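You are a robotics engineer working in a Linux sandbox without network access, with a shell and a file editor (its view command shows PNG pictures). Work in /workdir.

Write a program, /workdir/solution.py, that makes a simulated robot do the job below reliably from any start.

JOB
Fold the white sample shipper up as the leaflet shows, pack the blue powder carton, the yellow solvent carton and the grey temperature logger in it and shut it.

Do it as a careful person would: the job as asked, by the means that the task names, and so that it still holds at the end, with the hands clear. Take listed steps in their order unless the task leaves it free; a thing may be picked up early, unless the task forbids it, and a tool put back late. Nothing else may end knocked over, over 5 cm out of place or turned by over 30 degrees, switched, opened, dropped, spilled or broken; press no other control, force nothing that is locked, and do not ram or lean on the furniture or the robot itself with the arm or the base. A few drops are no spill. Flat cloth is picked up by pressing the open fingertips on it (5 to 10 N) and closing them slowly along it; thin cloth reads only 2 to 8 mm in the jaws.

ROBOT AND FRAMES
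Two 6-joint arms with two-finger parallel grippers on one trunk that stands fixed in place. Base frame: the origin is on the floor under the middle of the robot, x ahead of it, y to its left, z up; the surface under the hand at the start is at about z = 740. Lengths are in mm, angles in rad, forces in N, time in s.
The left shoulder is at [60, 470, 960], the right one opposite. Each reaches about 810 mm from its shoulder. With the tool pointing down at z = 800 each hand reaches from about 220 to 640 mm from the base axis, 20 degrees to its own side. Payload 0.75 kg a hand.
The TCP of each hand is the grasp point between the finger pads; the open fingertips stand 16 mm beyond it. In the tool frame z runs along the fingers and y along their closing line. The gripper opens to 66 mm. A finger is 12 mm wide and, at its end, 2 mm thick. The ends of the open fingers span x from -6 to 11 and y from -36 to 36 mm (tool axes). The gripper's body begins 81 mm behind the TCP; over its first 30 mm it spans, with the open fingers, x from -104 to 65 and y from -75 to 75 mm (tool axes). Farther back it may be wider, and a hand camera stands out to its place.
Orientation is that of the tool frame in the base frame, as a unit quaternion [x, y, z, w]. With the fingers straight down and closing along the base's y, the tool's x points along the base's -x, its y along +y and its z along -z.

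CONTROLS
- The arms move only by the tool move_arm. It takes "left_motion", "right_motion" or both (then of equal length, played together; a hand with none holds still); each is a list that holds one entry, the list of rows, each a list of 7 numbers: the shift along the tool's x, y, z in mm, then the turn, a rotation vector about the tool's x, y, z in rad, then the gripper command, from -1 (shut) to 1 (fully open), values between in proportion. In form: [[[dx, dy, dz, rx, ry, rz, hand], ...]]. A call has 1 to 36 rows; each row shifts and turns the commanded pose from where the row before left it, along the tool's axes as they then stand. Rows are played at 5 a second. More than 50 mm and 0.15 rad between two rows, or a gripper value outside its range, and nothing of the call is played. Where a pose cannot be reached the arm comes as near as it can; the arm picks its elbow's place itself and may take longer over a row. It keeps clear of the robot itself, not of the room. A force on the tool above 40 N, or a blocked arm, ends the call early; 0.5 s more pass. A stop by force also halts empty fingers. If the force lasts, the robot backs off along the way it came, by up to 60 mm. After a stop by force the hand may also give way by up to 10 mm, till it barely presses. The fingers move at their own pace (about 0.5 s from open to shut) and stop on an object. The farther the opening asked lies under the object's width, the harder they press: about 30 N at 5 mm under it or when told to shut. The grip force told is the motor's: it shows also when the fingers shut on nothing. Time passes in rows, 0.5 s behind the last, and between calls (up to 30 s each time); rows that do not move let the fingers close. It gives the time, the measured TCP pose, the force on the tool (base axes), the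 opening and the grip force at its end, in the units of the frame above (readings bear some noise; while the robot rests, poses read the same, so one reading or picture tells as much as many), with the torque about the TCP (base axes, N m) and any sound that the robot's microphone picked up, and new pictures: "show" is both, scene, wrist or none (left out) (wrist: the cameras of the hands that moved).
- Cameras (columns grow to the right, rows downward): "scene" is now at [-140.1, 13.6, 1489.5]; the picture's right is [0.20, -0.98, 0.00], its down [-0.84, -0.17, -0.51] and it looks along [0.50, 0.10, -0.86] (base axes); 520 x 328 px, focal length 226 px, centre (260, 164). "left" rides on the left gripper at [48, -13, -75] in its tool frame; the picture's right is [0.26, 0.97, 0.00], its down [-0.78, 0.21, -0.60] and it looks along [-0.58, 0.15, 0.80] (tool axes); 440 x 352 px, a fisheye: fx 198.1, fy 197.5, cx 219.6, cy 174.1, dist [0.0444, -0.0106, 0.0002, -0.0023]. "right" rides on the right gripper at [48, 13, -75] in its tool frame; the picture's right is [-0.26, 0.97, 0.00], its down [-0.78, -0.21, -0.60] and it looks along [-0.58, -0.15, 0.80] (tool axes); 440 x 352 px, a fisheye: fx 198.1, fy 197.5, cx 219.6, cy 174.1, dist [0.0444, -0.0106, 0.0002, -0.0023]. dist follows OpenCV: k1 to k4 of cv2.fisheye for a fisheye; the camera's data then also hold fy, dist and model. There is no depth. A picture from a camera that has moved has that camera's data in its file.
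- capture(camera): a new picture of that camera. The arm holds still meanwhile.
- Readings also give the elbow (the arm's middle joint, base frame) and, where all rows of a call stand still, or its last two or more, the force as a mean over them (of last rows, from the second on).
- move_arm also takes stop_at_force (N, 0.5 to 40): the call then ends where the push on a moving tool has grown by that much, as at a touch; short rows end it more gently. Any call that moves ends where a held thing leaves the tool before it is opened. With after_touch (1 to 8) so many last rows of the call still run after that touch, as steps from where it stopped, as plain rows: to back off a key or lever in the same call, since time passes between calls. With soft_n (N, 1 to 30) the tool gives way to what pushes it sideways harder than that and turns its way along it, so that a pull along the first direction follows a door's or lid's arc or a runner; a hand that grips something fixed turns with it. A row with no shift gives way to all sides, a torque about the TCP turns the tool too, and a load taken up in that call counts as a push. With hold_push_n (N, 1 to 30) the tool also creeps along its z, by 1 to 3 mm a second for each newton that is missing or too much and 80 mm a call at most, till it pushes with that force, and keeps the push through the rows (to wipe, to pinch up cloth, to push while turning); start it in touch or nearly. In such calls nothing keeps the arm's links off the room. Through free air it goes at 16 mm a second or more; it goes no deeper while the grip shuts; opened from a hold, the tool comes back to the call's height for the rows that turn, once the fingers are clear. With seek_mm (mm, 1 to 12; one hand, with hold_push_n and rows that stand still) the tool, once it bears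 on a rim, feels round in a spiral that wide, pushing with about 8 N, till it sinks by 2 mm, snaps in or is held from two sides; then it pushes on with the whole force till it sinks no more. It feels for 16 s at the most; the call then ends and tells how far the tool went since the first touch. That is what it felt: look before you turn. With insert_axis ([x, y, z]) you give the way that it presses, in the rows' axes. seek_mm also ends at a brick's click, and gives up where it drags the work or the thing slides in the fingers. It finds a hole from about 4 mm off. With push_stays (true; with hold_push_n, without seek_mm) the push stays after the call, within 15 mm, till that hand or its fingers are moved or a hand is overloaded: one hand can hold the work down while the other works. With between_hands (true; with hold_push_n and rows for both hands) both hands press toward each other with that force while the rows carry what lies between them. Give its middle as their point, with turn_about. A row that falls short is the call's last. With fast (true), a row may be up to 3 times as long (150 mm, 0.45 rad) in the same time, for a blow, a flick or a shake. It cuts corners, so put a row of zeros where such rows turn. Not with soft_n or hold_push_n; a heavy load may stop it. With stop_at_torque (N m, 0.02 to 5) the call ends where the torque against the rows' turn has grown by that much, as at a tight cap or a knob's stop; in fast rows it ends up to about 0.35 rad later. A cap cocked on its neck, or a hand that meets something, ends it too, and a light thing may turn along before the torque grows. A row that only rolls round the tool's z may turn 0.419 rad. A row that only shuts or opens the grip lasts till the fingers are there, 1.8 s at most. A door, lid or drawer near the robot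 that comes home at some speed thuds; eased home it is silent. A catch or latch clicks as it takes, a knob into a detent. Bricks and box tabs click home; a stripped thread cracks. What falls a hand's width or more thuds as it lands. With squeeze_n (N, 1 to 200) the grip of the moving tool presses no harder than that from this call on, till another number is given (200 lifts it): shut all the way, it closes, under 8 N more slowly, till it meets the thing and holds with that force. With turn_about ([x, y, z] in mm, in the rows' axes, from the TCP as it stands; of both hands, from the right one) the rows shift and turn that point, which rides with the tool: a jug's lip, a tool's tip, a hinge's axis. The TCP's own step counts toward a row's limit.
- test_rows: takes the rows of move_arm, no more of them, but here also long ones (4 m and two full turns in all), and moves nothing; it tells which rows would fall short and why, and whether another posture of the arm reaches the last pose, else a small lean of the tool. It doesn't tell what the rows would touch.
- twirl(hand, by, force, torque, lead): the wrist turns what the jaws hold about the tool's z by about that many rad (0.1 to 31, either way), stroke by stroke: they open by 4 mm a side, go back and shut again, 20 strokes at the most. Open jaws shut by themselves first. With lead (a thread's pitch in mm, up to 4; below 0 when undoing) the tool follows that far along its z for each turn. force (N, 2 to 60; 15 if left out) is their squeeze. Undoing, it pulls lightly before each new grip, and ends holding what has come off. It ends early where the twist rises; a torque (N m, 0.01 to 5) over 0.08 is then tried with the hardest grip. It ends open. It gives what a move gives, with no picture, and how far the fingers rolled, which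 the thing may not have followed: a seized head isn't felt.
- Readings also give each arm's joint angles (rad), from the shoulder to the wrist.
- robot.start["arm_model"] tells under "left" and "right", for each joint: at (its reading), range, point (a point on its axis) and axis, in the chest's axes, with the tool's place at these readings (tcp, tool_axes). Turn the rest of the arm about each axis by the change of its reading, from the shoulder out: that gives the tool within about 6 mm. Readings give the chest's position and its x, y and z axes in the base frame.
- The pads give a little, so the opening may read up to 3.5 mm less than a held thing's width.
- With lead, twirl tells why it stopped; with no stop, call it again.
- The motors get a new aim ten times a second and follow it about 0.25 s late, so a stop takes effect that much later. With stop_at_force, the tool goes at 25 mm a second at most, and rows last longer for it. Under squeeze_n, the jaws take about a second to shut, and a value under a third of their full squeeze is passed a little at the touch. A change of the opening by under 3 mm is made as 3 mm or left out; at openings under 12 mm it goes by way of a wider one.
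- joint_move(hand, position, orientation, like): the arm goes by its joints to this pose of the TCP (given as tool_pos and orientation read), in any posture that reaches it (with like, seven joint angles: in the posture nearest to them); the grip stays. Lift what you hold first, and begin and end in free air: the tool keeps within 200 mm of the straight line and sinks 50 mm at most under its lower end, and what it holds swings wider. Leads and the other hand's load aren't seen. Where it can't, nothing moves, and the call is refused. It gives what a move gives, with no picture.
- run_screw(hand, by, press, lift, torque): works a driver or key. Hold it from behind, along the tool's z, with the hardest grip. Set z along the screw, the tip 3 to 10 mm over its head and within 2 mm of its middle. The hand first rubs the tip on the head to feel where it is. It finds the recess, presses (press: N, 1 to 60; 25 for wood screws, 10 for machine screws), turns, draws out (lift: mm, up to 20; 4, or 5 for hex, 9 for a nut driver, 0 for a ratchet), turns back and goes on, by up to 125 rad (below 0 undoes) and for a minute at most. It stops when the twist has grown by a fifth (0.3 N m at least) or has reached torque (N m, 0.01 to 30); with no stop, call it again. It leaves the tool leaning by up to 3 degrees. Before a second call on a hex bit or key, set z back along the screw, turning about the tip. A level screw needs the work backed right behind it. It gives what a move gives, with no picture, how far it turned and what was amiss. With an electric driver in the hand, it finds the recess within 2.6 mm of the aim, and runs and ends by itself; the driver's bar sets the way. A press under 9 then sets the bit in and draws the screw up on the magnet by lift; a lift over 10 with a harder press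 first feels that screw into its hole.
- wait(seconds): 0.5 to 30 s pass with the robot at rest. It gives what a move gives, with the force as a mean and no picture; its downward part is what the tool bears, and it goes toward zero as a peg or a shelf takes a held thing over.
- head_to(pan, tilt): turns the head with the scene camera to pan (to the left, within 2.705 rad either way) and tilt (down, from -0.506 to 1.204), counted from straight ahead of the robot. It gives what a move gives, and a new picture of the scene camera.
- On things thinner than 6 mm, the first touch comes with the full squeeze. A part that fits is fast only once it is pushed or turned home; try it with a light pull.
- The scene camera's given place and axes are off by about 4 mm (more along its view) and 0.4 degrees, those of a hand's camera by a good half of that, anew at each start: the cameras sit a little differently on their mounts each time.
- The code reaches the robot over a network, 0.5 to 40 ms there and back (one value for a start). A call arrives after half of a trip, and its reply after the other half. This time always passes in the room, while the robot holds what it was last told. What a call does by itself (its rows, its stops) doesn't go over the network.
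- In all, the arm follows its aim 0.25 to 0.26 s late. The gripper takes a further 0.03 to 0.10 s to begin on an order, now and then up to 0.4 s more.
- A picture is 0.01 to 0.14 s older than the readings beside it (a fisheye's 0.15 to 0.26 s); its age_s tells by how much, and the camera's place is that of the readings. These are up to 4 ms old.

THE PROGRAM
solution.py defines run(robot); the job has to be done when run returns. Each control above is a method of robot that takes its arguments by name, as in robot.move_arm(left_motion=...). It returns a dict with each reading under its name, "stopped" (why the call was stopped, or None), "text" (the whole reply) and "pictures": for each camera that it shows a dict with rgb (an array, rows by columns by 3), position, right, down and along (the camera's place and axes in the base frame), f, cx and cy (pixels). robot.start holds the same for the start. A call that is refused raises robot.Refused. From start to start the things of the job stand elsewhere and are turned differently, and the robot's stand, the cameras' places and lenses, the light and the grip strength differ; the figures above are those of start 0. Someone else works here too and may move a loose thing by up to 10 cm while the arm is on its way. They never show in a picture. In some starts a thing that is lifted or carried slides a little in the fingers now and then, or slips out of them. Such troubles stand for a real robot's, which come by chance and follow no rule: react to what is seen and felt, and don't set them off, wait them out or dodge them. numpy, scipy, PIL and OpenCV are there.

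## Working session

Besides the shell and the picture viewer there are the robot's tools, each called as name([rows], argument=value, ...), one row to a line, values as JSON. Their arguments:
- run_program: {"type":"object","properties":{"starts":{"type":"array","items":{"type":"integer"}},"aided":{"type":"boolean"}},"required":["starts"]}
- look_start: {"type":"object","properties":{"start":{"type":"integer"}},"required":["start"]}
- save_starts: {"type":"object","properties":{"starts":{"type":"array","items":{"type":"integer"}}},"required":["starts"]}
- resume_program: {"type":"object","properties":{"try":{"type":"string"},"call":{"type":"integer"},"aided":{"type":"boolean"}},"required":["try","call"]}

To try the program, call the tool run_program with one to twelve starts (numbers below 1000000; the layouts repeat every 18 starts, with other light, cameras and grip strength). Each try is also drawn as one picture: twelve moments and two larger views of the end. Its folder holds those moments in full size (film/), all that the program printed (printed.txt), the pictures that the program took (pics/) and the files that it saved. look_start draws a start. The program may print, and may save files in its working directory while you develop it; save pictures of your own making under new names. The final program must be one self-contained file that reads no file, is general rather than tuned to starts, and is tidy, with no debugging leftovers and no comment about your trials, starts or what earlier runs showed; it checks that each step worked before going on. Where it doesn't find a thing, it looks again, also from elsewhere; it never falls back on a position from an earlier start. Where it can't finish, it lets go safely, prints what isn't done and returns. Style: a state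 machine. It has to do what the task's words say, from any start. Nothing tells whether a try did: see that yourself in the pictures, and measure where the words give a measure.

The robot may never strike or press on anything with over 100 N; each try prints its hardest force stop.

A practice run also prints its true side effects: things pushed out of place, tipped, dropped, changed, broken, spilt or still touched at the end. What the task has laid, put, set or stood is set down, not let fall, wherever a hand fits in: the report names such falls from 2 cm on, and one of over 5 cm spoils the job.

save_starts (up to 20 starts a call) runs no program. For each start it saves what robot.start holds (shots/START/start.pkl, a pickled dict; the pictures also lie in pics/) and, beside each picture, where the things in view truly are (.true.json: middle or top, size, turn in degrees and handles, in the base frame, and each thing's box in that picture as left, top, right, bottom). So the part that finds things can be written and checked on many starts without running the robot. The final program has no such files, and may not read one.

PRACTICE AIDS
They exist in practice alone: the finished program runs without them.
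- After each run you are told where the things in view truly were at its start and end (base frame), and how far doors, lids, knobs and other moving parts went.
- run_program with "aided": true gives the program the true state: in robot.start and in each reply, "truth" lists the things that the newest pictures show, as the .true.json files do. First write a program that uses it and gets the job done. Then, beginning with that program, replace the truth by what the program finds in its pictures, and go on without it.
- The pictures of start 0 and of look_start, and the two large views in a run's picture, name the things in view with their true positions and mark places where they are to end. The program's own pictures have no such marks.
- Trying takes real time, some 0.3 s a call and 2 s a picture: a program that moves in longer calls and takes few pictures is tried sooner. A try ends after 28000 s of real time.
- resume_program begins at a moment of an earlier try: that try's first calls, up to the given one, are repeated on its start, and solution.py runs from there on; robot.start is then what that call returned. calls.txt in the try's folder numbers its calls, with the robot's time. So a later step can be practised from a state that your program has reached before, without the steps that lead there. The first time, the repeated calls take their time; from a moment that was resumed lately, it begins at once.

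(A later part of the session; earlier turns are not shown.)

```bash
cd /workdir && for f in e5.py e6.py e7.py e8.py e9.py e10.py e11.py e12.py e13.py e14.py e15.py vis.py flatfit.py calfit.py clear.py dry.py plan.py mont.py; do echo "#### $f"; cat $f; done
```

```text
#### e5.py
def run(robot):
    x=X(robot,'017_start2/s37.pkl');L,R=x.L,x.R
    s=1
    F=lambda a,r,z=0:x.P([s*(86.5+r*np.cos(rad(a))),-30,1.5+z+r*np.sin(rad(a))],-90,(s*10,-14),y=-13)
    x.go(R.path().grip(26).line(F(40,38)))
    for top,t in ((130,2),(130,10),(130,30),(155,0),(155,3),(155,10),(172,0),(172,10)):
        p=R.path()
        for a in np.linspace(60,top,8): p.line(F(a,34))
        p.press(x.V([-np.sin(rad(top)),0,np.cos(rad(top))]),1)
        x.go(p,show='scene',tag=(top,t))
        if t: x.wait(t);x.look()
        p=R.path().press([0,0,0],1)
        for a in np.linspace(top,50,6): p.line(F(a,38))
        x.go(p,show='scene')
#### e6.py
def run(robot):
    x=X(robot);L,R=x.L,x.R;x.o=np.array([0,0,740.]);x.yaw=0
    def rec(h,tag):
        x.log.append((h,tag,x.arms[h].cmd,{k:v for k,v in x.last.items() if k not in('pictures','truth')}))
    def cmd(h,p,Rm,tag):
        a=x.arms[h];x.call('move_arm',**{h+'_motion':[[a.row((p,Rm),0)]+[[0,0,0,0,0,0,-1]]*3]});rec(h,tag)
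    for h,pos,head,lean in (('right',[500,-250,0],180,(0,0)),('right',[480,-200,0],120,(10,-25)),('left',[330,400,0],180,(0,0))):
        a=x.arms[h];H=lambda z:x.P(np.array(pos)+[0,0,z],head,lean)
        x.go(a.path().grip(0).swing(H(60)).line(H(12)).line(H(4),4));rec(h,'free')
        p,Rm=a.cmd
        for z in (4,8,12,16,20,24):
            cmd(h,p-[0,0,z],Rm,'z')
            if x.last[h+'_contact_force'][2]>19: break
        p=a.cmd[0];q0=ik(h,p,Rm)
        for j,amp in ((0,.7),(3,1.5),(4,1),(2,.5),(5,2)):
            for k in (.5,1,0,-.5,-1,0):
                q=q0.copy();q[j]+=rad(amp*k);cmd(h,*fk(h,q),f'j{j}')
        x.go(a.path().line(H(80)))
    pickle.dump(x.log,open('log.pkl','wb'))
#### e7.py
def run(robot):
    x=X(robot,'020_start2/s11.pkl');L,R=x.L,x.R
    crease(x,L,'LS',(-86.5,25),(-1,0),43.5,.1,1,-5,136)
    leave(x,R,(130,-60,80),-90,(0,-15))
    hold(x,L,(-25,35),180,(-8,25))
    crease(x,R,'RS',(86.5,-35),(1,0),43.5,.1,-1,-14,136)
    ear(x,R,'RFE',1,-1,-90,(0,-8))
#### e8.py
def run(robot):
    x=X(robot,'020_start2/s11.pkl');L,R=x.L,x.R
    A=L;o=np.array([-86.5,25,0]);d=np.array([-1.,0,0]);up=np.array([0,0,1.]);t=np.cross(up,d);Ln=43.5;w=46
    for lean,side,push,T in ((10,-5,5,2.3),(10,0,8,0)):
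        F=lambda a,r,z=0:x.P(o+d*r*np.cos(rad(a))+up*(z+r*np.sin(rad(a))),270,(d*lean+t*side)[:2],y=w/2)
        f=lambda a,n,m:x.V(-n*(d*np.cos(rad(a))+up*np.sin(rad(a)))+m*(-d*np.sin(rad(a))+up*np.cos(rad(a))))
        x.go(A.path().grip(w).swing(F(0,Ln+8,70)).line(F(0,Ln+8,12)).line(F(0,Ln+8),5).press([0,0,-2],2).line(F(0,Ln),3).press(f(0,push,-1)),tag=(lean,side,push,T),show='both')
        x.go(A.path().press(f(0,push,0),3),show='both')
        for a in (1,2,3,4,6,8,11,14,18,22):
            x.go(A.path().line(F(a,Ln),force=f(a,push,T*min(1,a/8))),show='both',tag=(a,A.slip[:3].round(1)))
        x.play(A.path().press([0,0,0],1).line(F(22,Ln+10),5))
#### e9.py
def run(robot):
    x=X(robot,'020_start2/s11.pkl');L,R=x.L,x.R
    A=L;o=np.array([-86.5,25,0]);d=np.array([-1.,0,0]);up=np.array([0,0,1.]);t=np.cross(up,d);Ln=43.5;w=46
    for lean,side,sq,push,top in ((8,-5,2,3,14),(8,-5,4,6,45)):
        F=lambda a,r,z=0:x.P(o+d*r*np.cos(rad(a))+up*(z+r*np.sin(rad(a))),270,(d*lean+t*side)[:2],y=w/2)
        f=lambda a,n,m:x.V(-n*(d*np.cos(rad(a))+up*np.sin(rad(a)))+m*(-d*np.sin(rad(a))+up*np.cos(rad(a))))
        x.go(A.path().grip(60).swing(F(0,Ln,40)).line(F(0,Ln,12)).line(F(0,Ln,1),5).press([0,0,-2],2),tag=(lean,side,sq),show='both')
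        x.go(A.path().grip(0).press(f(0,push,-1),6),show='both',squeeze_n=sq);print(x.last['left_finger_force'])
        p=A.path()
        for a in (1,2,4,7,10,14): p.line(F(a,Ln),force=f(a,push,2.3*min(1,a/8)))
        x.go(p,show='both')
        if top>14:
            p=A.path()
            for a in range(20,top+1,5): p.line(F(a,Ln),force=f(a,push,2.3*min(1,a/8)))
            x.go(p,show='both')
            x.go(A.path().pause(15),show='both')
        x.go(A.path().grip(66).press([0,0,0],4).by([0,0,20]),squeeze_n=200,show='both')
#### e10.py
def run(robot):
    x=X(robot,'025_start2/s35.pkl');L,R=x.L,x.R
    leave(x,L,(0,130,80),90,(0,20))
    hold(x,L,(0,130),90,(0,20))
    ear(x,R,'RFE',1,-1,1,145)
    ear(x,R,'LFE',-1,-1,1,145)
#### e11.py
def run(robot):
    x=X(robot,'028_start2/s50.pkl');L,R=x.L,x.R
    roll(x,R,1)
#### e12.py
def run(robot):
    x=X(robot,'033_start2/s67.pkl');L,R=x.L,x.R;A=R
    x.go(A.path().by([0,0,1],force=[0,0,-5]).pause(1),show='both')
    x.go(A.path().grip(30,3).press([0,0,0],2).by([0,0,60]),show='both',squeeze_n=200)
    x.go(L.path().press([0,0,0],2).by([0,0,60]).swing(x.P((0,130,100),90,(0,20))),show='both')
    G=lambda z:x.P([0,-55.6,z],0)
    x.go(A.path().grip(0).line(G(55)).line(G(47),3),show='both')
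    for n in (6,12,20):
        x.go(A.path().line(G(47-n/8),force=[0,0,-n]).pause(3),show='both',tag=n)
    x.go(A.path().press([0,0,0],2).by([0,0,50]),show='both')
    x.wait(10);x.look()
#### e13.py
def run(robot):
    x=X(robot,'034_start2/s77.pkl');L,R=x.L,x.R;x.ang.update(LFE=90)
    x.go(L.path().swing(x.P((-130,140,130),140,(0,0))))
    take_wall(x,R,35,5);move_box(x,R,(372,-32),32)
    twist(x,L,'LBE',(-111.5,86),0,1,{'LS':89},152)
    x.go(L.path().swing(x.P((30,200,120),90,(0,10))))
    take_wall(x,R,-55,-20)
    twist(x,L,'RBE',(111.5,86),180,-1,{'RS':89},152)
    x.go(L.path().swing(x.P((90,300,160),180,(0,30))))
    take_wall(x,R);move_box(x,R,(385,10),32)
    raise_lid(x,L,R,'RW',(109,181),-118,-1)
    twist(x,L,'RW',(109,181),-118,-1,{'BW':52},152,start=False)
    x.go(L.path().by([0,0,40]).swing(pinch(x,'LID',(0,300),-90,-1,{'BW':60})))
    move_box(x,R,(395,0),-42)
    twist(x,L,'LW',(-109,181),-62,-1,{'BW':52},152,w=56)
    twist(x,L,'FL',(-45,232),-49,-1,{'BW':46},103,w=50)
#### e14.py
def run(robot):
    x=X(robot,'036_start2/s130.pkl');L,R=x.L,x.R
    shut(x,L,R)
#### e15.py
def turn(x,A,pt,head,w,d,n,about,rock=0):
    o0,y0=x.o.copy(),x.yaw;c=x.W([*about,0])
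    def G(k,z=2.9,roll=0):
        x.yaw=y0+d*k;x.o=c-x.V([*about,0]);p,R=x.P([*pt,z],head);return p,R@rx(rad(roll))
    p=A.path().grip(w).swing(G(0,50)).line(G(0,10)).line(G(0),4).press([0,0,-n]).pause(1)
    x.go(p,tag='pressed');print(x.last[A.side+'_wrist_torque'])
    p=A.path();m=int(abs(d)/3)
    for i in range(1,m+1): p.line(G(i/m,roll=rock*np.sin(i*np.pi/2)))
    x.go(p.pause(1).press([0,0,0],2).by([0,0,40]),tag='turned');want=x.o.copy(),x.yaw;x.look();print('   wanted',*want,'got %.0f of %.0f'%(x.yaw-y0,d))
def run(robot):
    x=X(robot,'016_start2/s10.pkl');L,R=x.L,x.R
    turn(x,L,(0,40),180,66,40,10,(0,40))
    turn(x,L,(0,40),180,66,-40,25,(0,40))
    turn(x,L,(0,80),90,66,40,20,(0,80))
    turn(x,L,(0,80),90,66,-40,20,(0,80),rock=.7)
    turn(x,L,(-108,0),180,66,-40,15,(0,40))
    turn(x,L,(-100,165),180,50,40,15,(0,40))
#### vis.py
import cv2,json,numpy as np
def load(path):
    c=json.load(open(path+'.json')); c={k:(np.array(v,float) if isinstance(v,list) else v) for k,v in c.items()}
    c['rgb']=cv2.imread(path+'.png')[:,:,::-1].copy(); return c
def project(c,P):
    d=np.asarray(P,float)-c['position']; x=d@c['right'];y=d@c['down'];z=d@c['along']
    if c.get('model')=='fisheye':
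        r=np.hypot(x,y)+1e-9; th=np.arctan2(r,z);k=c['dist'];t2=th*th
        td=th*(1+t2*(k[0]+t2*(k[1]+t2*(k[2]+t2*k[3]))))
        return np.stack([c['cx']+c['f']*td*x/r,c['cy']+c['fy']*td*y/r],-1)
    return np.stack([c['cx']+c['f']*x/z,c['cy']+c['f']*y/z],-1)
def plane(c,o,u,v,w,h,s):
    a,b=np.meshgrid((np.arange(int(w*s))+.5)/s-w/2,(np.arange(int(h*s))+.5)/s-h/2)
    uv=project(c,np.array(o)+a[...,None]*np.array(u)+b[...,None]*np.array(v)).astype(np.float32)
    return cv2.remap(c['rgb'],uv[...,0],uv[...,1],cv2.INTER_CUBIC)
def rays(c,uv):
    uv=np.asarray(uv,float); a=(uv[...,0]-c['cx'])/c['f']; b=(uv[...,1]-c['cy'])/c.get('fy',c['f'])
    if c.get('model')=='fisheye':
        td=np.hypot(a,b)+1e-9; th=td.copy();k=c['dist']
        for _ in range(8):
            t2=th*th; th=td/(1+t2*(k[0]+t2*(k[1]+t2*(k[2]+t2*k[3]))))
        a,b,z=a/td*np.sin(th),b/td*np.sin(th),np.cos(th)
    else: z=np.ones_like(a)
    d=a[...,None]*c['right']+b[...,None]*c['down']+z[...,None]*c['along']
    return d/np.linalg.norm(d,axis=-1,keepdims=True)
#### flatfit.py
import sys;sys.path.insert(0,'src')
from kin import *
from vis import *
from scipy.ndimage import map_coordinates
HALF=[(0,-149.9),(31,-149.9),(32,-152.9),(63,-152.9),(64,-149.9),(81.4,-149.9),(84.5,-102),(88.3,-102),(90,-102),(90,-111),(118.5,-111),(128.1,-91.7),(128.1,-55.6),(130,-55.6),(130,55.7),(128.1,55.7),(128.1,85.4),(118.2,105.6),(90,105.6),(87,102.2),(83,102.2),(83,108.2),(91.4,110.7),(98.1,116.1),(106.6,126.7),(117.5,146.5),(117.5,189.7),(83,203.2),(83,210.1),(77.7,210.1),(65.9,244.9),(0,244.9)]
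def outline(half): return np.array(half+[(-x,y) for x,y in half[-2:0:-1]],float)
def samples(poly,step=5):
    P=[];N=[];I=[]
    for i,(a,b) in enumerate(zip(poly,np.roll(poly,-1,0))):
        L=np.linalg.norm(b-a)
        if L<7: continue
        n=max(1,int((L-4)/step)); t=(2+(np.arange(n)+.5)/n*(L-4))/L
        d=(b-a)/L
        P+=list(a+t[:,None]*(b-a));N+=[(d[1],-d[0])]*n;I+=[i]*n
    return np.array(P),np.array(N),np.array(I)
def campose(c): return np.array(c['position'],float),Rot.from_matrix(np.stack([c['right'],c['down'],c['along']],1)).as_matrix()
def setpose(c,p,R):
    c=dict(c);c['position']=p;c['right'],c['down'],c['along']=R.T;return c
def measure(c,P,N,rng):
    img=c['rgb'].astype(np.float32)
    uv=project(c,P); T=np.cross([0,0,1.],N); t=project(c,P+T*.5)-uv; t/=np.linalg.norm(t,axis=1)[:,None]
    n=np.stack([t[:,1],-t[:,0]],1); n*=np.sign(((project(c,P+N*.5)-uv)*n).sum(1))[:,None]
    s=np.arange(-rng-3,rng+3.01,.5); g=uv[:,None]+s[None,:,None]*n[:,None]
    pr=cv2.remap(img,g[...,0].astype(np.float32),g[...,1].astype(np.float32),cv2.INTER_LINEAR)
    r=pr[...,0]; teal=(pr[...,1]+pr[...,2])/2-r; 
    gr=r[:,4:-8]-r[:,8:-4]
    ok=(teal[:,12:]>0.18*pr[:,12:,1])&(pr[:,12:,1]>45)&(r[:,:-12]>120)&(teal[:,:-12]<.2*r[:,:-12])
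    sc=gr*ok; k=sc.argmax(1); ii=np.arange(len(k)); good=(sc[ii,k]>25)&(k>0)&(k<sc.shape[1]-1)
    k=np.clip(k,1,sc.shape[1]-2); a,b,cc=gr[ii,k-1],gr[ii,k],gr[ii,k+1]
    off=s[6:-6][k]+.5*np.clip(.5*(a-cc)/(a-2*b+cc-1e-6),-1,1)
    return uv+off[:,None]*n,n,good
def fitcam(c,o,yaw,half=HALF):
    P2,N2,I=samples(outline(half)); Rb=rz(yaw)
    N=np.c_[N2,0*N2[:,0]]@Rb.T
    p,R=campose(c)
    for rng in (25,16,10,5,3,2,2):
        c=setpose(c,p,R)
        P=np.c_[P2,0*P2[:,0]]@Rb.T+[o[0],o[1],740]
        P[:,2]+=np.where(((p-P)*N).sum(1)>0,0,2.9)
        m,n,good=measure(c,P,N,rng)
        if good.sum()<20: return None
        for it in range(4):
            f=lambda x:((project(setpose(c,p+x[:3],Rot.from_rotvec(x[3:]/200).as_matrix()@R),P[good])-m[good])*n[good]).sum(1)
            r=f(np.zeros(6));J=np.stack([(f(e*.01)-r)/.01 for e in np.eye(6)],1)
            w=1/(1+(r/(rng*.25))**2)
            x=-np.linalg.solve(J.T@(J*w[:,None])+np.eye(6)*1e-3,J.T@(r*w))
            p=p+x[:3];R=Rot.from_rotvec(x[3:]/200).as_matrix()@R
    c=setpose(c,p,R)
    return c,np.sqrt(np.average(r*r,weights=w)),good.sum(),np.linalg.inv(J.T@(J*w[:,None]))
if __name__=='__main__':
    import pickle
    np.set_printoptions(precision=1,suppress=True,linewidth=200)
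    st,LOG=pickle.load(open('runs/003_start2/log.pkl','rb'))
    o=np.array([431,125,742.7]);yaw=np.radians(-23);Rb=rz(yaw)
    acc=0;wt=0
    for h,_,_,r in LOG:
        if h not in r.get('pictures',{}): continue
        c=r['pictures'][h]; res=fitcam(c,o,yaw)
        if res is None: print(h,'fail');continue
        c2,rms,n,C=res; p0,R0=campose(c);p1,R1=campose(c2); D=R1@R0.T
        tcp=np.array(r[h+'_tool_pos']); true=p1+D@(tcp-p0)
        print(h[0],tcp,'dTCP',true-tcp,'drot',np.degrees(Rot.from_matrix(D).as_rotvec()),round(rms,2),n,np.sqrt(np.diag(C))[:3]*.3)
        if rms<.6:
            im=plane(c2,o+Rb@[0,47,0],-Rb[:,1],-Rb[:,0],420,280,4).astype(float)
            w=cv2.erode((im.max(2)>95).astype(np.uint8),np.ones((15,15)))*1.0
            a,b=np.meshgrid(np.arange(1680)/4-210,np.arange(1120)/4-140)
            d=np.linalg.norm(o+Rb@[0,47,0]-a[...,None]*Rb[:,1]-b[...,None]*Rb[:,0]-p1,axis=2)
            w*=((p1[2]-742)/d**3*1e4)**3
            acc=acc+im*w[...,None];wt=wt+w
    im=(acc/(wt[...,None]+1e-12)).astype(np.uint8); cv2.imwrite('tmp/mosaic.png',im[:,:,::-1])
    for x,y in outline(HALF): cv2.circle(im,(int((210-(y-47))*4),int((140-x)*4)),2,(255,0,0),-1)
    cv2.imwrite('tmp/a.png',im[:,:,::-1])
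#### calfit.py
from flatfit import *
import pickle
from scipy.optimize import least_squares
np.set_printoptions(precision=2,suppress=True,linewidth=200)
st,LOG=pickle.load(open(sys.argv[1]+'/log.pkl','rb'))
t=st['truth'][0];o=np.array(t['centre']);yaw=np.radians(t['yaw'])
D={'left':[],'right':[]};prev={h:joints(st,h) for h in D}
for h,_,_,r in LOG:
    q=joints(r,h);d=np.sign(q-prev[h]);prev[h]=q
    if h not in r.get('pictures',{}): continue
    c=r['pictures'][h]; c2=fitcam(c,o,yaw)[0]; c2,rms,n,C=fitcam(c2,o,yaw)
    P=np.array(r[h+'_tool_pos']);p0,R0=campose(c);p1,R1=campose(c2);dR=R1@R0.T
    D[h].append((q,d,p1+dR@(P-p0)-P,Rot.from_matrix(dR).as_rotvec(),rms))
def grav(h,q):
    p,R,a,oo=chain(h,q); pts=[(1,(oo[1]+oo[2])/2,.8),(2,(oo[2]+oo[3])/2,.7),(5,oo[3]+R[:,2]*80,.8)]
    return np.array([sum(m*np.cross(c-oo[j],[0,0,-9.81])@a[j] for k,c,m in pts if k>=j) for j in range(6)])/1000
for h in D:
  print(h,np.array([x[4] for x in D[h]]))
  for mode in ('off','off+cam','off+cam+play','off+cam+play+sag'):
    A=[];b=[]
    for q,d,dp,dr,_ in D[h]:
        J=jac(h,q);J[3:]*=100;p,R=fk(h,q);cols=[J*np.pi/180]
        if 'cam' in mode: cols.append(np.block([[R*2,0*R],[0*R,R*.3*1.745]]))
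        if 'play' in mode: cols.append(J*d*np.pi/180)
        if 'sag' in mode: cols.append(J*grav(h,q)*np.pi/180*.3)
        A.append(np.hstack(cols));b.append(np.r_[dp,dr*100])
    A=np.vstack(A);b=np.concatenate(b);x=np.linalg.solve(A.T@A+np.eye(A.shape[1])*.5,A.T@b);r=(A@x-b).reshape(-1,6)
    print(mode,'rms',np.sqrt((r**2).mean(0))/[1,1,1,1.745,1.745,1.745]);print(x.reshape(-1,6))
#### clear.py
import numpy as np,itertools
from scipy.spatial import ConvexHull
def cub(x,y,z): return np.array(list(itertools.product(x,y,z)),float)
def parts(w):
    P={}
    for s in (1,-1):
        a=w/2; P['f%+d'%s]=np.vstack([cub((0,10),(s*a,s*(a+2)),(16,)),cub((-26,28),(s*a,s*(a+28)),(-55,)),cub((-22,20),(s*(a+4),s*(a+26)),(-80,))])
    P['rail']=cub((-18,15),(-75,75),(-103,-80));P['motor']=cub((-35,22),(-28,28),(-215,-95));P['d405']=cub((-104,-35),(-22,22),(-142,-97));P['eye']=cub((15,64),(-24,24),(-96,-70))
    return P
def dist(A,B):
    # signed distance of convex sets (lower bound from face normals of the Minkowski difference)
    D=(A[:,None]-B[None]).reshape(-1,3); return ConvexHull(D,qhull_options='QJ').equations[:,3].max()
def hand(pose,w): return {k:v@pose[1].T+pose[0] for k,v in parts(w).items()}
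def gap(H1,H2):
    best=(999,'','')
    for k,a in H1.items():
        for l,b in H2.items():
            if max((a.min(0)-b.max(0)).max(),(b.min(0)-a.max(0)).max())>min(best[0],60): continue
            best=min(best,(round(dist(a,b),1),k,l))
    return best
def solids(PANELS,frames,ang,o,Rb):
    F=frames(ang);S={}
    for n,(_,_,_,poly) in PANELS.items():
        p,R=F[n]; v=np.array([(x,y,z) for x,y in poly for z in (0,2.9)]); S[n]=(v@R.T+p)@Rb.T+o
    return S
#### dry.py
"""dry run of solution.py against a fake robot: prints reach errors and hand-hand clearances"""
import sys,numpy as np,pickle,json,os
from clear import *
src=open('/workdir/solution.py').read();G={};exec(src,G);Rot=G['Rot'];os.chdir('/workdir/tmp')
class Fake:
    def __init__(s,state):
        s.start=pickle.load(open('/workdir/shots/2/start.pkl','rb'));s.start['truth']=json.load(open('/workdir/shots/2/pics/000_scene.true.json'))['things']
        s.pose={}
        if state: s.start['truth']=[]
    def __getattr__(s,n): return lambda **k:dict(stopped=None,text='',truth=s.start['truth'] if n=='head_to' else [])
X=G['X'];SEG=[];_hold=G['hold']
def hold(x,A,p,head,lean,n=20,area=None,**k):
    _hold(x,A,p,head,lean,n,**k);SEG.append(dict(h=A.side,poses=[],S=[],area=area,o=x.o.copy(),yaw=x.yaw,x=x))
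G['hold']=hold
def go(s,*paths,tag='',exp={},**kw):
    s.ang.update(exp);S=solids(G['PANELS'],G['frames'],s.ang,s.o,G['rz'](np.radians(s.yaw)));S={k:v for k,v in S.items() if v[:,2].max()>746}
    n=max(len(p.steps) for p in paths);best=(999,);low=999;q5=9;q3=9;back=999;dq=0
    for p in paths:p.pause(n-len(p.steps))
    for k in range(n):
        for p in paths:
            q,w,f,_=p.steps[k];dq=max(dq,abs(q-p.arm.q).max());p.arm.q,p.arm.width,p.arm.force=q,w,f
        H={h:hand(G['fk'](h,a.q),a.width) for h,a in s.arms.items()}
        best=min(best,gap(H['left'],H['right']))
        if SEG:
            for p in paths:
                if p.arm.side!=SEG[-1]['h'] and tag!='leave': SEG[-1]['poses'].append((G['fk'](p.arm.side,p.arm.q),p.arm.width));SEG[-1]['S']+=list(S.values()) if k==0 else []
        for p in paths:
            h=H[p.arm.side];low=min(low,min(v[:,2].min()-740 for kk,v in h.items() if kk[0]!='f'));q5=min(q5,p.arm.q[4]);q3=min(q3,p.arm.q[2]);back=min(back,min(v[:,0].min() for v in h.values()))
    s.calls+=1;print(s.calls,tag,[p.arm.side[0] for p in paths],n,'hands',best,'low %.0f xmin %.0f q3 %.2f q5 %.2f dq %.2f'%(low,back,q3,q5,dq),'q6',[round(p.arm.q[5],1) for p in paths],[(h[0],*gap(H[h],S)) for h in H if gap(H[h],S)[0]<15])
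def sync(s,h,pose):
    a=s.arms[h];a.cmd=pose;a.q=a.solve(pose);s.calls+=1
X.pose=lambda s,h:G['fk'](h,s.arms[h].q);X.go=go;X.sync=sync;X.save=lambda s:None;X.look=lambda s,*a,**k:s.call('capture')
np.set_printoptions(legacy='1.25')
G['run'](Fake("X(robot,'" in src))

from fast import *
for g in SEG:
    if not g['area'] or not g['poses']: continue
    W=thin(cloud(g['poses']));Sx=thin(np.vstack([body(v,6)[1] for v in g['S']]));Sx=Sx[Sx[:,2]>747];x=g['x'];x.o,x.yaw=g['o'],g['yaw'];pl,pts=handmodel(0)
    def score(v,show=False):
        p,R=x.P([v[0],v[1],3],v[2],v[3:]);q=G['ik'](g['h'],p,R)
        if q is None: return -999
        w=p-R[:,2]*199.7-[60,-470*G['SIGN'][g['h']],960];Q=pts@R.T+p
        t=dict(hand=sd(pl,(W-p)@R),box=2*sd(pl,(Sx-p)@R) if len(Sx) else 99,reach=598-np.linalg.norm(w),q5=(q[4]-.1)*200,q6=(3.05-abs(q[5]))*150,low=sd(pl[2:],(np.array([[a,b,743] for a in np.arange(-150,151,20)+p[0] for b in np.arange(-150,151,20)+p[1]])-p)@R),plate=Q[:,0].min()-185)
        if show: print({k:round(u) for k,u in t.items()})
        return min(t.values())-.25*np.hypot(*v[3:])
    a=g['area'];res=search(score,[a[0],a[2],-180,-40,-40],[a[1],a[3],180,40,40],600)
    print('holder',g['h'],*res[:3]);score(res[0][1],True)
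#### plan.py
"""margins of two-hand poses around the box, and a search over their parameters"""
import sys;sys.path.insert(0,'/workdir/src')
from kin import *
exec(open('/workdir/src/box.py').read())
from fast import *
rad=np.radians;TIP=np.array([5,0,16.])
np.set_printoptions(precision=1,suppress=True,linewidth=200,legacy='1.25')
class B:
    def __init__(s,x,y,yaw,tilt=0,**ang):
        s.ang=ang;Q=rx(rad(tilt));e=np.array([0,-60.45,0]);s.R=rz(rad(yaw))@Q;s.p=np.array([x,y,740.])+rz(rad(yaw))@(e-Q@e);s.F=frames(ang)
    def fr(s,n): p,R=s.F[n];return s.p+s.R@p,s.R@R
    def pinch(s,n,pt,way,flip,back=0):
        p,R=s.fr(n);z=np.array([np.cos(rad(way)),np.sin(rad(way)),0]);y=np.array([0,0,flip*1.]);T=R@np.array([np.cross(y,z),y,z]).T
        return p+R@([*pt,CARD/2]-back*z)-T@TIP,T
    def P(s,p,head,lean=(0,0),y=0):
        R=s.R@Rot.from_rotvec(rad([-lean[1],lean[0],0])).as_matrix()@rz(rad(head))@np.diag([1.,-1,-1]);return s.p+s.R@np.array(p,float)-R@[5,y,16],R
    def pts(s,skip=()):
        out=[]
        for n in PANELS:
            if n in skip: continue
            p,R=s.fr(n);out.append(PP[n]@R.T+p)
        return np.vstack(out)
def edgepts(poly):
    P=np.array(poly,float);return np.array([[*(a+(b-a)*k),1.45] for a,b in zip(P,np.roll(P,-1,0)) for k in np.arange(0,1,1/np.ceil(np.linalg.norm(b-a)/9))])
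PP={n:edgepts(v[3]) for n,v in PANELS.items()}
def arm_margins(h,pose,w):
    p,R=pose;wr=p-R[:,2]*199.7;d=np.linalg.norm(wr-[60,-470*SIGN[h],960]);q=ik(h,p,R)
    if q is None: return {h[0]+'reach':598-d},None
    Q=handmodel(w)[1]@R.T+p;far=(Q-p)@R[:,2]<-50
    t=dict(reach=598-d,q2=(1.2-q[1])*200,near=d-220,q5=min(q[4]-.12,2.15-q[4])*200,q6=(3.05-abs(q[5]))*150,q4=(3.05-abs(q[3]))*150,low=Q[far,2].min()-740,plate=np.maximum(Q[:,0]-190,Q[:,2]-835).min(),
      leaf=np.maximum(600-Q[:,0],10-Q[:,1]).min()+20)
    return {h[0]+k:v for k,v in t.items()},q
def margins(states):
    """states: list of (box, {hand:(pose,width,skip)})"""
    out={};prev={}
    def put(k,v): out[k]=min(out.get(k,999),v)
    for b,H in states:
        for h,(pose,w,skip) in H.items():
            t,q=arm_margins(h,pose,w)
            for k,v in t.items(): put(k,v)
            if q is not None:
                if h in prev and abs(q-prev[h]).max()>2.5: put(h[0]+'flip',-50)
                prev[h]=q
            if skip is not None: put(h[0]+'box',25+4*sd(handmodel(w)[0],(b.pts(skip)-pose[0])@pose[1]))
        if len(H)==2:
            (a,wa,_),(c,wc,_)=H.values();put('hands',sd(handmodel(wa)[0],(handmodel(wc)[1]@c[1].T+c[0]-a[0])@a[1]))
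    return out
def best(f,lo,hi,n=300,pen=lambda v:0,show=2):
    res=search(lambda v:min(margins(f(v)).values())-pen(v),lo,hi,n)
    for s,v in res[:show]: print(s,v,{k:round(u) for k,u in sorted(margins(f(v)).items(),key=lambda t:t[1])[:6]})
    return res[0]
#### mont.py
import sys,cv2,numpy as np
d=sys.argv[1];k=float(sys.argv[2]);n=int(sys.argv[3]);ims=[]
for f in sys.argv[4:]:
    im=cv2.imread(f'runs/{d}/pics/{f}.png')
    if 'scene' in f: im=cv2.resize(im[80:230,165:352],(440,352),interpolation=cv2.INTER_CUBIC)
    else: im=im[::-1,::-1]
    im=cv2.resize((255*(im/255.)**.8).astype(np.uint8),None,fx=k,fy=k,interpolation=cv2.INTER_CUBIC);cv2.putText(im,f,(3,14),0,.5,(0,255,255),1);ims.append(im)
while len(ims)%n: ims.append(ims[0]*0)
cv2.imwrite('tmp/a.png',np.vstack([np.hstack(ims[i:i+n]) for i in range(0,len(ims),n)]))
```

View /workdir/start0/pics/000_scene.png

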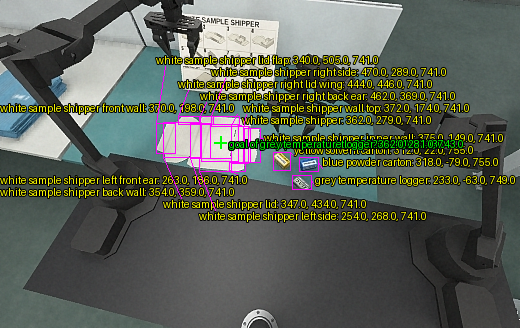

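```bash
cd /workdir && cat lay.py fast.py; cat shots/0/pics/000_scene.true.json | head -c 2500; ls shots/0/pics; python3 - <<'E'
import cv2,numpy as np
ims=[cv2.imread(f'shots/{i}/pics/000_scene.png')[0:260,20:500] for i in range(18)]
for i,im in enumerate(ims): cv2.putText(im,str(i),(3,250),0,.6,(0,255,255),1)
cv2.imwrite('tmp/a.png',np.vstack([np.hstack(ims[i:i+3]) for i in range(0,18,3)]))
E
```

```text
from vis import *
import pickle
ims=[]
for n in range(18):
    c=load(f'shots/{n}/pics/000_scene');T=json.load(open(f'shots/{n}/pics/000_scene.true.json'))['things']
    s=.27;im=plane(c,[550,130,740],[0,-1,0],[-1,0,0],1300,800,s).copy()
    px=lambda x,y:(int((780-y)*s),int((950-x)*s))
    for x in (200,400,600,800): cv2.line(im,px(x,780),px(x,740),(255,255,0),1)
    for y in (-400,-200,0,200,400,600): cv2.line(im,px(150,y),px(180,y),(255,255,0),1)
    cv2.circle(im,px(400,0),2,(255,0,0),-1);cv2.putText(im,str(n),(3,14),0,.5,(255,255,0),1);ims.append(im)
    d={t['name']:t for t in T};b=d['white sample shipper']
    print(n,b['centre'],b['yaw'],[(k[:4],v['centre'][:2]) for k,v in d.items() if 'shipper' not in k or 'leaf' in k],[ (v['yaw'],v.get('size')) for k,v in d.items() if 'leaf' in k])
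while len(ims)%4: ims.append(ims[0]*0)
cv2.imwrite('tmp/a.png',np.vstack([np.hstack(ims[i:i+4]) for i in range(0,len(ims),4)])[:,:,::-1])
"""fast approximate clearances and a search for the holding hand's pose"""
import numpy as np,itertools
from scipy.spatial import ConvexHull
from clear import parts
def body(V,step=12):
    H=ConvexHull(V);E=np.unique(H.equations.round(4),axis=0);pts=[V]
    for i,j in itertools.combinations(range(len(V)),2):
        on=(abs(E[:,:3]@V[i]+E[:,3])<.05)&(abs(E[:,:3]@V[j]+E[:,3])<.05)
        if on.sum()>=2:
            n=int(np.linalg.norm(V[i]-V[j])/step)+1;pts.append(V[i]+(V[j]-V[i])*np.arange(1,n)[:,None]/n)
    return E,np.vstack(pts)
_c={}
def handmodel(w):
    w=int(round(w/4)*4)
    if w not in _c:
        B=[body(v) for v in parts(w).values()];_c[w]=([b[0] for b in B],np.vstack([b[1] for b in B]))
    return _c[w]
def sd(planes,P): return min((P@E[:,:3].T+E[:,3]).max(1).min() for E in planes)
def cloud(poses): return np.vstack([handmodel(w)[1]@R.T+p for (p,R),w in poses])
def thin(P,g=4): return P[np.unique((P/g).round(),axis=0,return_index=True)[1]]
def search(score,lo,hi,n=1500,seed=0):
    rng=np.random.default_rng(seed);lo,hi=np.array(lo,float),np.array(hi,float)
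    C=sorted(((score(v),tuple(v)) for v in lo+(hi-lo)*rng.random((n,len(lo)))),reverse=True)[:4];out=[]
    for s,v in C:
        v=np.array(v)
        for k in range(250):
            u=np.clip(v+(hi-lo)*rng.normal(size=len(lo))*.06*(1-k/270),lo,hi);t=score(u)
            if t>s:s,v=t,u
        out.append((round(s,1),v.round()))
    return sorted(out,key=lambda t:-t[0])
{"time_s": 0.0, "things": [{"name": "white sample shipper", "centre": [362.0, 279.0, 741.0], "size": [173.0, 118.0, 3.0], "yaw": 6.0, "tilt": 0, "foot_top_z": [740.0, 743.0], "box": [201, 124, 238, 161]}, {"name": "blue powder carton", "centre": [318.0, -79.0, 755.0], "size": [58.0, 32.0, 31.0], "yaw": 115.0, "tilt": 0, "foot_top_z": [740.0, 771.0], "box": [299, 157, 318, 171]}, {"name": "white sample shipper inside", "top": [362.0, 281.0, 743.0], "size": [146.0, 81.0], "yaw": 6.0}, {"name": "yellow solvent carton", "centre": [312.0, 22.0, 755.0], "size": [58.0, 32.0, 31.0], "yaw": 53.0, "tilt": 0, "foot_top_z": [740.0, 771.0], "box": [273, 152, 290, 170]}, {"name": "grey temperature logger", "centre": [233.0, -63.0, 749.0], "size": [62.0, 34.0, 18.0], "yaw": 54.0, "tilt": 0, "foot_top_z": [740.0, 758.0], "box": [292, 175, 311, 189]}, {"name": "white sample shipper inner wall", "centre": [375.0, 149.0, 741.0], "handles": [[376.0, 136.0, 741.0]], "moves": "turns", "axis": [-1.0, -0.1, 0.0], "pivot": [373.0, 170.0, 741.0], "now": 0.0, "shut_open": [90.0, 0.0], "box": [244, 128, 260, 162]}, {"name": "white sample shipper left front ear", "centre": [263.0, 186.0, 741.0], "handles": [[273.0, 166.0, 741.0]], "moves": "turns", "axis": [-1.0, -0.1, 0.0], "pivot": [259.0, 213.0, 741.0], "now": -0.0, "shut_open": [90.0, 0.0], "box": [229, 162, 245, 171]}, {"name": "white sample shipper wall top", "centre": [372.0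, 174.0, 741.0], "moves": "turns", "axis": [-1.0, -0.1, 0.0], "pivot": [372.0, 177.0, 741.0], "now": -0.0, "shut_open": [90.0, 0.0], "box": [243, 128, 250, 162]}, {"name": "white sample shipper front wall", "centre": [370.0, 198.0, 741.0], "moves": "turns", "axis": [-1.0, -0.1, 0.0], "pivot": [368.0, 220.0, 741.0], "now": -0.0, "shut_open": [90.0, 0.0], "box": [231, 126, 248, 163]}, {"name": "white sample shipper right back ear", "centre": [462.0, 369.0, 741.0], "handles": [[456.0, 387.0, 741.0]], "moves": "turns", "axis": [1.0, 0.1, 0.0], "pivot": [465.0, 345.0, 741.0], "now": 0.0, "shut_open": [90.0, 0.0], "box": [200, 116, 213, 124]}, {"name": "white sample shipper right lid wing", "centre": [444.0, 446.0, 741.0], "handles": [[454.0, 457.0, 741.0]], "moves": "turns", "axis": [0.1, -1.0, 0.0], "pivot": [428.0, 442.0, 741.0], "now": 0.0, "shut_open": [90.0, 0.0], "box": [178, 116, 199, 124]}, {"name": "white sample shipper back wall", "centre": [354.0, 359.0, 741.0], "moves": "turns", "axis": [1.0, 0.1, 0.0], "pivot": [356.0, 338.0, 741.0], "now": -0.0, "sh000_left.json
000_left.png
000_left.true.json
000_right.json
000_right.png
000_right.true.json
000_scene.json
000_scene.png
000_scene.true.json
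```

View /workdir/tmp/a.png

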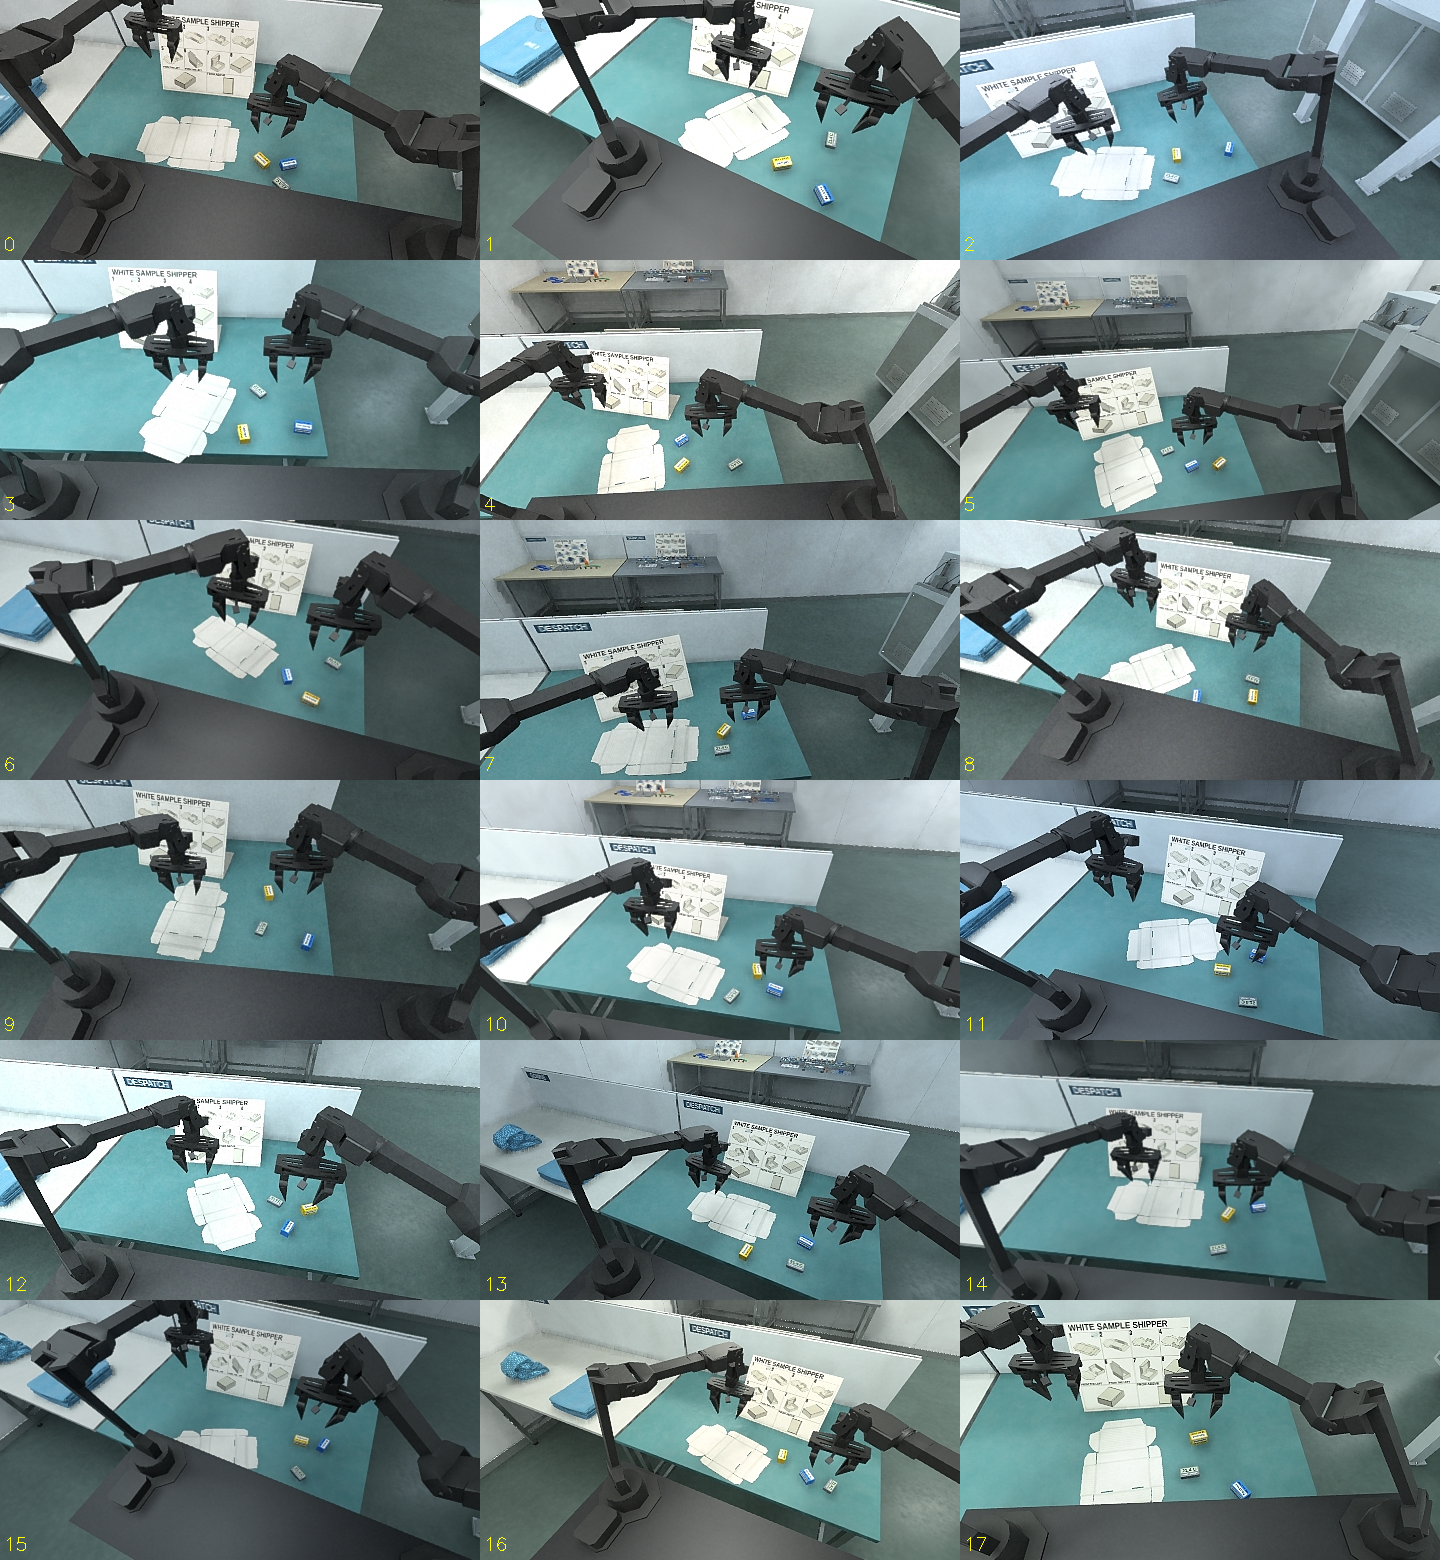

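```bash
cd /workdir && ls runs; ls runs/036_start2/pics | tr '\n' ' '; echo; cat runs/028_start2/printed.txt | cut -c1-260 | head -30; python3 lay.py; cat runs/036_start2/pics/$(ls runs/036_start2/pics | grep 'right.json' | head -1)
```

```text
002_start0
003_start2
004_start2
005_start2
006_start2
007_start2
008_start2
009_start2
010_start13
010_start2
011_start13
012_start2
013_start2
014_start2
015_start2
016_start2
017_start2
018_start2
019_start2
020_start2
021_start2
022_start2
023_start2
024_start2
025_start2
026_start2
027_start2
028_start2
029_start2
030_start2
031_start2
032_start2
033_start2
034_start2
035_start2
036_start2
037_start2
038_start2
167_left.json 167_left.png 167_scene.json 167_scene.png 169_right.json 169_right.png 169_scene.json 169_scene.png 170_right.json 170_right.png 170_scene.json 170_scene.png 172_right.json 172_right.png 172_scene.json 172_scene.png 174_right.json 174_right.png 174_scene.json 174_scene.png 176_right.json 176_right.png 176_scene.json 176_scene.png 178_left.json 178_left.png 178_scene.json 178_scene.png 179_left.json 179_left.png 179_scene.json 179_scene.png 180_left.json 180_left.png 180_scene.json 180_scene.png 181_left.json 181_left.png 181_scene.json 181_scene.png 182_left.json 182_left.png 182_scene.json 182_scene.png 
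48   r err[-0.9  2.3  0.3] F[ 3. 10. -3.] w20.0 
49 leave  l err[ 1.3 -1.   1.8] F[17. -5. -2.] w0.0 
50 hold  l err[1.  1.3 0.2] F[-3.  0. 20.] w0.0 | [406. -17.] -26.0  LFE=86 LS=81 LBE=-1 RFE=83 RS=80 RBE=-1
51   r err[-0.8 -0.6  0.9] F[ 1.  5. 15.] w62.2 
52 FW bite  r err[-0.9 -2.   0.7] F[-0. -7. 14.] w59.6 | [406. -17.] -26.0  LFE=86 LS=81 LBE=-1 RFE=83 RS=80 RBE=-1
53 lift  r err[-1.5  6.7  6.2] F[-2. -4. -6.] w0.0 | [406. -17.] -26.0  LFE=86 LS=81 LBE=-1 RFE=83 RS=80 RBE=-1
54   r err[1.4 1.7 4. ] F[ 3.  9. -2.] w65.9 | [406. -17.] -26.0  LFE=86 LS=81 LBE=-1 RFE=83 RS=80 RBE=-1
55 under  r err[-0.7 -4.2 -0.4] F[ -4. -13.   6.] w0.0 | [407. -17.] -26.0  LFE=86 LS=81 LBE=-1 RFE=83 RS=80 RBE=-1
56 25  r err[1.  2.7 4.1] F[-1. -3. -6.] w0.0 | [408. -16.] -25.0  LFE=86 LS=81 LBE=-1 RFE=83 RS=80 RBE=-1
57 56  r err[0.2 1.  1.3] F[ -4. -11.   1.] w0.0 | [408. -16.] -25.0  LFE=86 LS=81 LBE=-1 RFE=83 RS=80 RBE=-1
58 up  r err[0.7 0.8 0.3] F[ -4. -14.   0.] w45.5 | [408. -16.] -25.0  LFE=86 LS=81 LBE=-1 RFE=83 RS=80 RBE=-1
59 45  r err[-0.   0.2 -1.3] F[ -3. -15.  -0.] w55.5 | [408. -16.] -25.0  LFE=86 LS=81 LBE=-1 RFE=83 RS=80 RBE=-1
60 over  r err[-0.2 -2.4 -2.3] F[ -2. -13.   2.] w55.5 | [408. -16.] -25.0  LFE=86 LS=81 LBE=-1 RFE=83 RS=80 RBE=-1
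61 30  r err[-0.1 -3.4 -2.3] F[ -3. -13.   3.] w41.8 | [408. -16.] -25.0  LFE=86 LS=81 LBE=-1 RFE=83 RS=80 RBE=-1
62 down  r err[-0.5 -0.3  0.2] F[1. 8. 1.] w25.9 | [408. -16.] -25.0  LFE=86 LS=81 LBE=-1 RFE=83 RS=80 RBE=-1
63 click  r err[1.6 0.7 3.7] F[ 4. 15. -5.] w0.0 | [408. -16.] -25.0  LFE=86 LS=81 LBE=-1 RFE=83 RS=80 RBE=-1
64   r err[ 1.1 -0.1  1.8] F[-1. -3. -6.] w30.0 | [408. -16.] -25.0  LFE=86 LS=81 LBE=-1 RFE=83 RS=80 RBE=-1
0 [362.0, 279.0, 741.0] 6.0 [('blue', [318.0, -79.0]), ('yell', [312.0, 22.0]), ('grey', [233.0, -63.0])] []
1 [424.0, 244.0, 741.0] 60.0 [('blue', [278.0, -93.0]), ('yell', [319.0, 62.0]), ('grey', [497.0, -55.0])] []
2 [431.0, 125.0, 741.0] -23.0 [('blue', [351.0, -355.0]), ('yell', [403.0, -133.0]), ('grey', [309.0, -78.0])] []
3 [472.0, 174.0, 741.0] 70.0 [('blue', [359.0, -209.0]), ('yell', [327.0, -8.0]), ('grey', [524.0, -60.0])] []
4 [317.0, 333.0, 741.0] -79.0 [('blue', [449.0, 137.0]), ('yell', [315.0, 126.0]), ('grey', [314.0, -95.0])] []
5 [397.0, 237.0, 741.0] -69.0 [('blue', [387.0, -49.0]), ('yell', [382.0, -176.0]), ('grey', [494.0, 58.0])] []
6 [484.0, 194.0, 741.0] -25.0 [('blue', [381.0, -28.0]), ('yell', [301.0, -129.0]), ('grey', [505.0, -204.0])] []
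7 [450.0, 166.0, 741.0] -3.0 [('blue', [558.0, -213.0]), ('yell', [475.0, -93.0]), ('grey', [392.0, -76.0])] []
8 [338.0, 344.0, 741.0] 42.0 [('blue', [236.0, 134.0]), ('yell', [296.0, -88.0]), ('grey', [388.0, -77.0])] []
9 [388.0, 269.0, 741.0] -94.0 [('blue', [344.0, -194.0]), ('yell', [578.0, -38.0]), ('grey', [392.0, -19.0])] []
10 [465.0, 260.0, 741.0] -13.0 [('blue', [433.0, -108.0]), ('yell', [514.0, -34.0]), ('grey', [383.0, 52.0])] []
11 [456.0, 329.0, 741.0] -158.0 [('blue', [469.0, -49.0]), ('yell', [369.0, 71.0]), ('grey', [268.0, -38.0])] []
12 [515.0, 213.0, 741.0] 120.0 [('blue', [406.0, -81.0]), ('yell', [518.0, -163.0]), ('grey', [541.0, -23.0])] []
13 [561.0, 250.0, 741.0] 0.0 [('blue', [521.0, -51.0]), ('yell', [375.0, 153.0]), ('grey', [401.0, -36.0])] []
14 [549.0, 216.0, 741.0] 0.0 [('blue', [548.0, -167.0]), ('yell', [494.0, -44.0]), ('grey', [332.0, -15.0])] []
15 [254.0, 307.0, 741.0] 24.0 [('blue', [462.0, -83.0]), ('yell', [442.0, 12.0]), ('grey', [286.0, -24.0])] []
16 [462.0, 234.0, 741.0] -13.0 [('blue', [467.0, -94.0]), ('yell', [532.0, 30.0]), ('grey', [465.0, -191.0])] []
17 [320.0, 231.0, 741.0] -84.0 [('blue', [241.0, -142.0]), ('yell', [456.0, -21.0]), ('grey', [318.0, 14.0])] []
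{"position": [342.2, -68.9, 850.1], "right": [0.2385, 0.9706, 0.0334], "down": [0.7628, -0.2085, 0.6122], "along": [0.6011, -0.1206, -0.7901], "f": 198.1, "cx": 219.6, "cy": 174.1, "fy": 197.5, "dist": [0.0444, -0.0106, 0.0002, -0.0023], "model": "fisheye", "age_s": 0.213}
```

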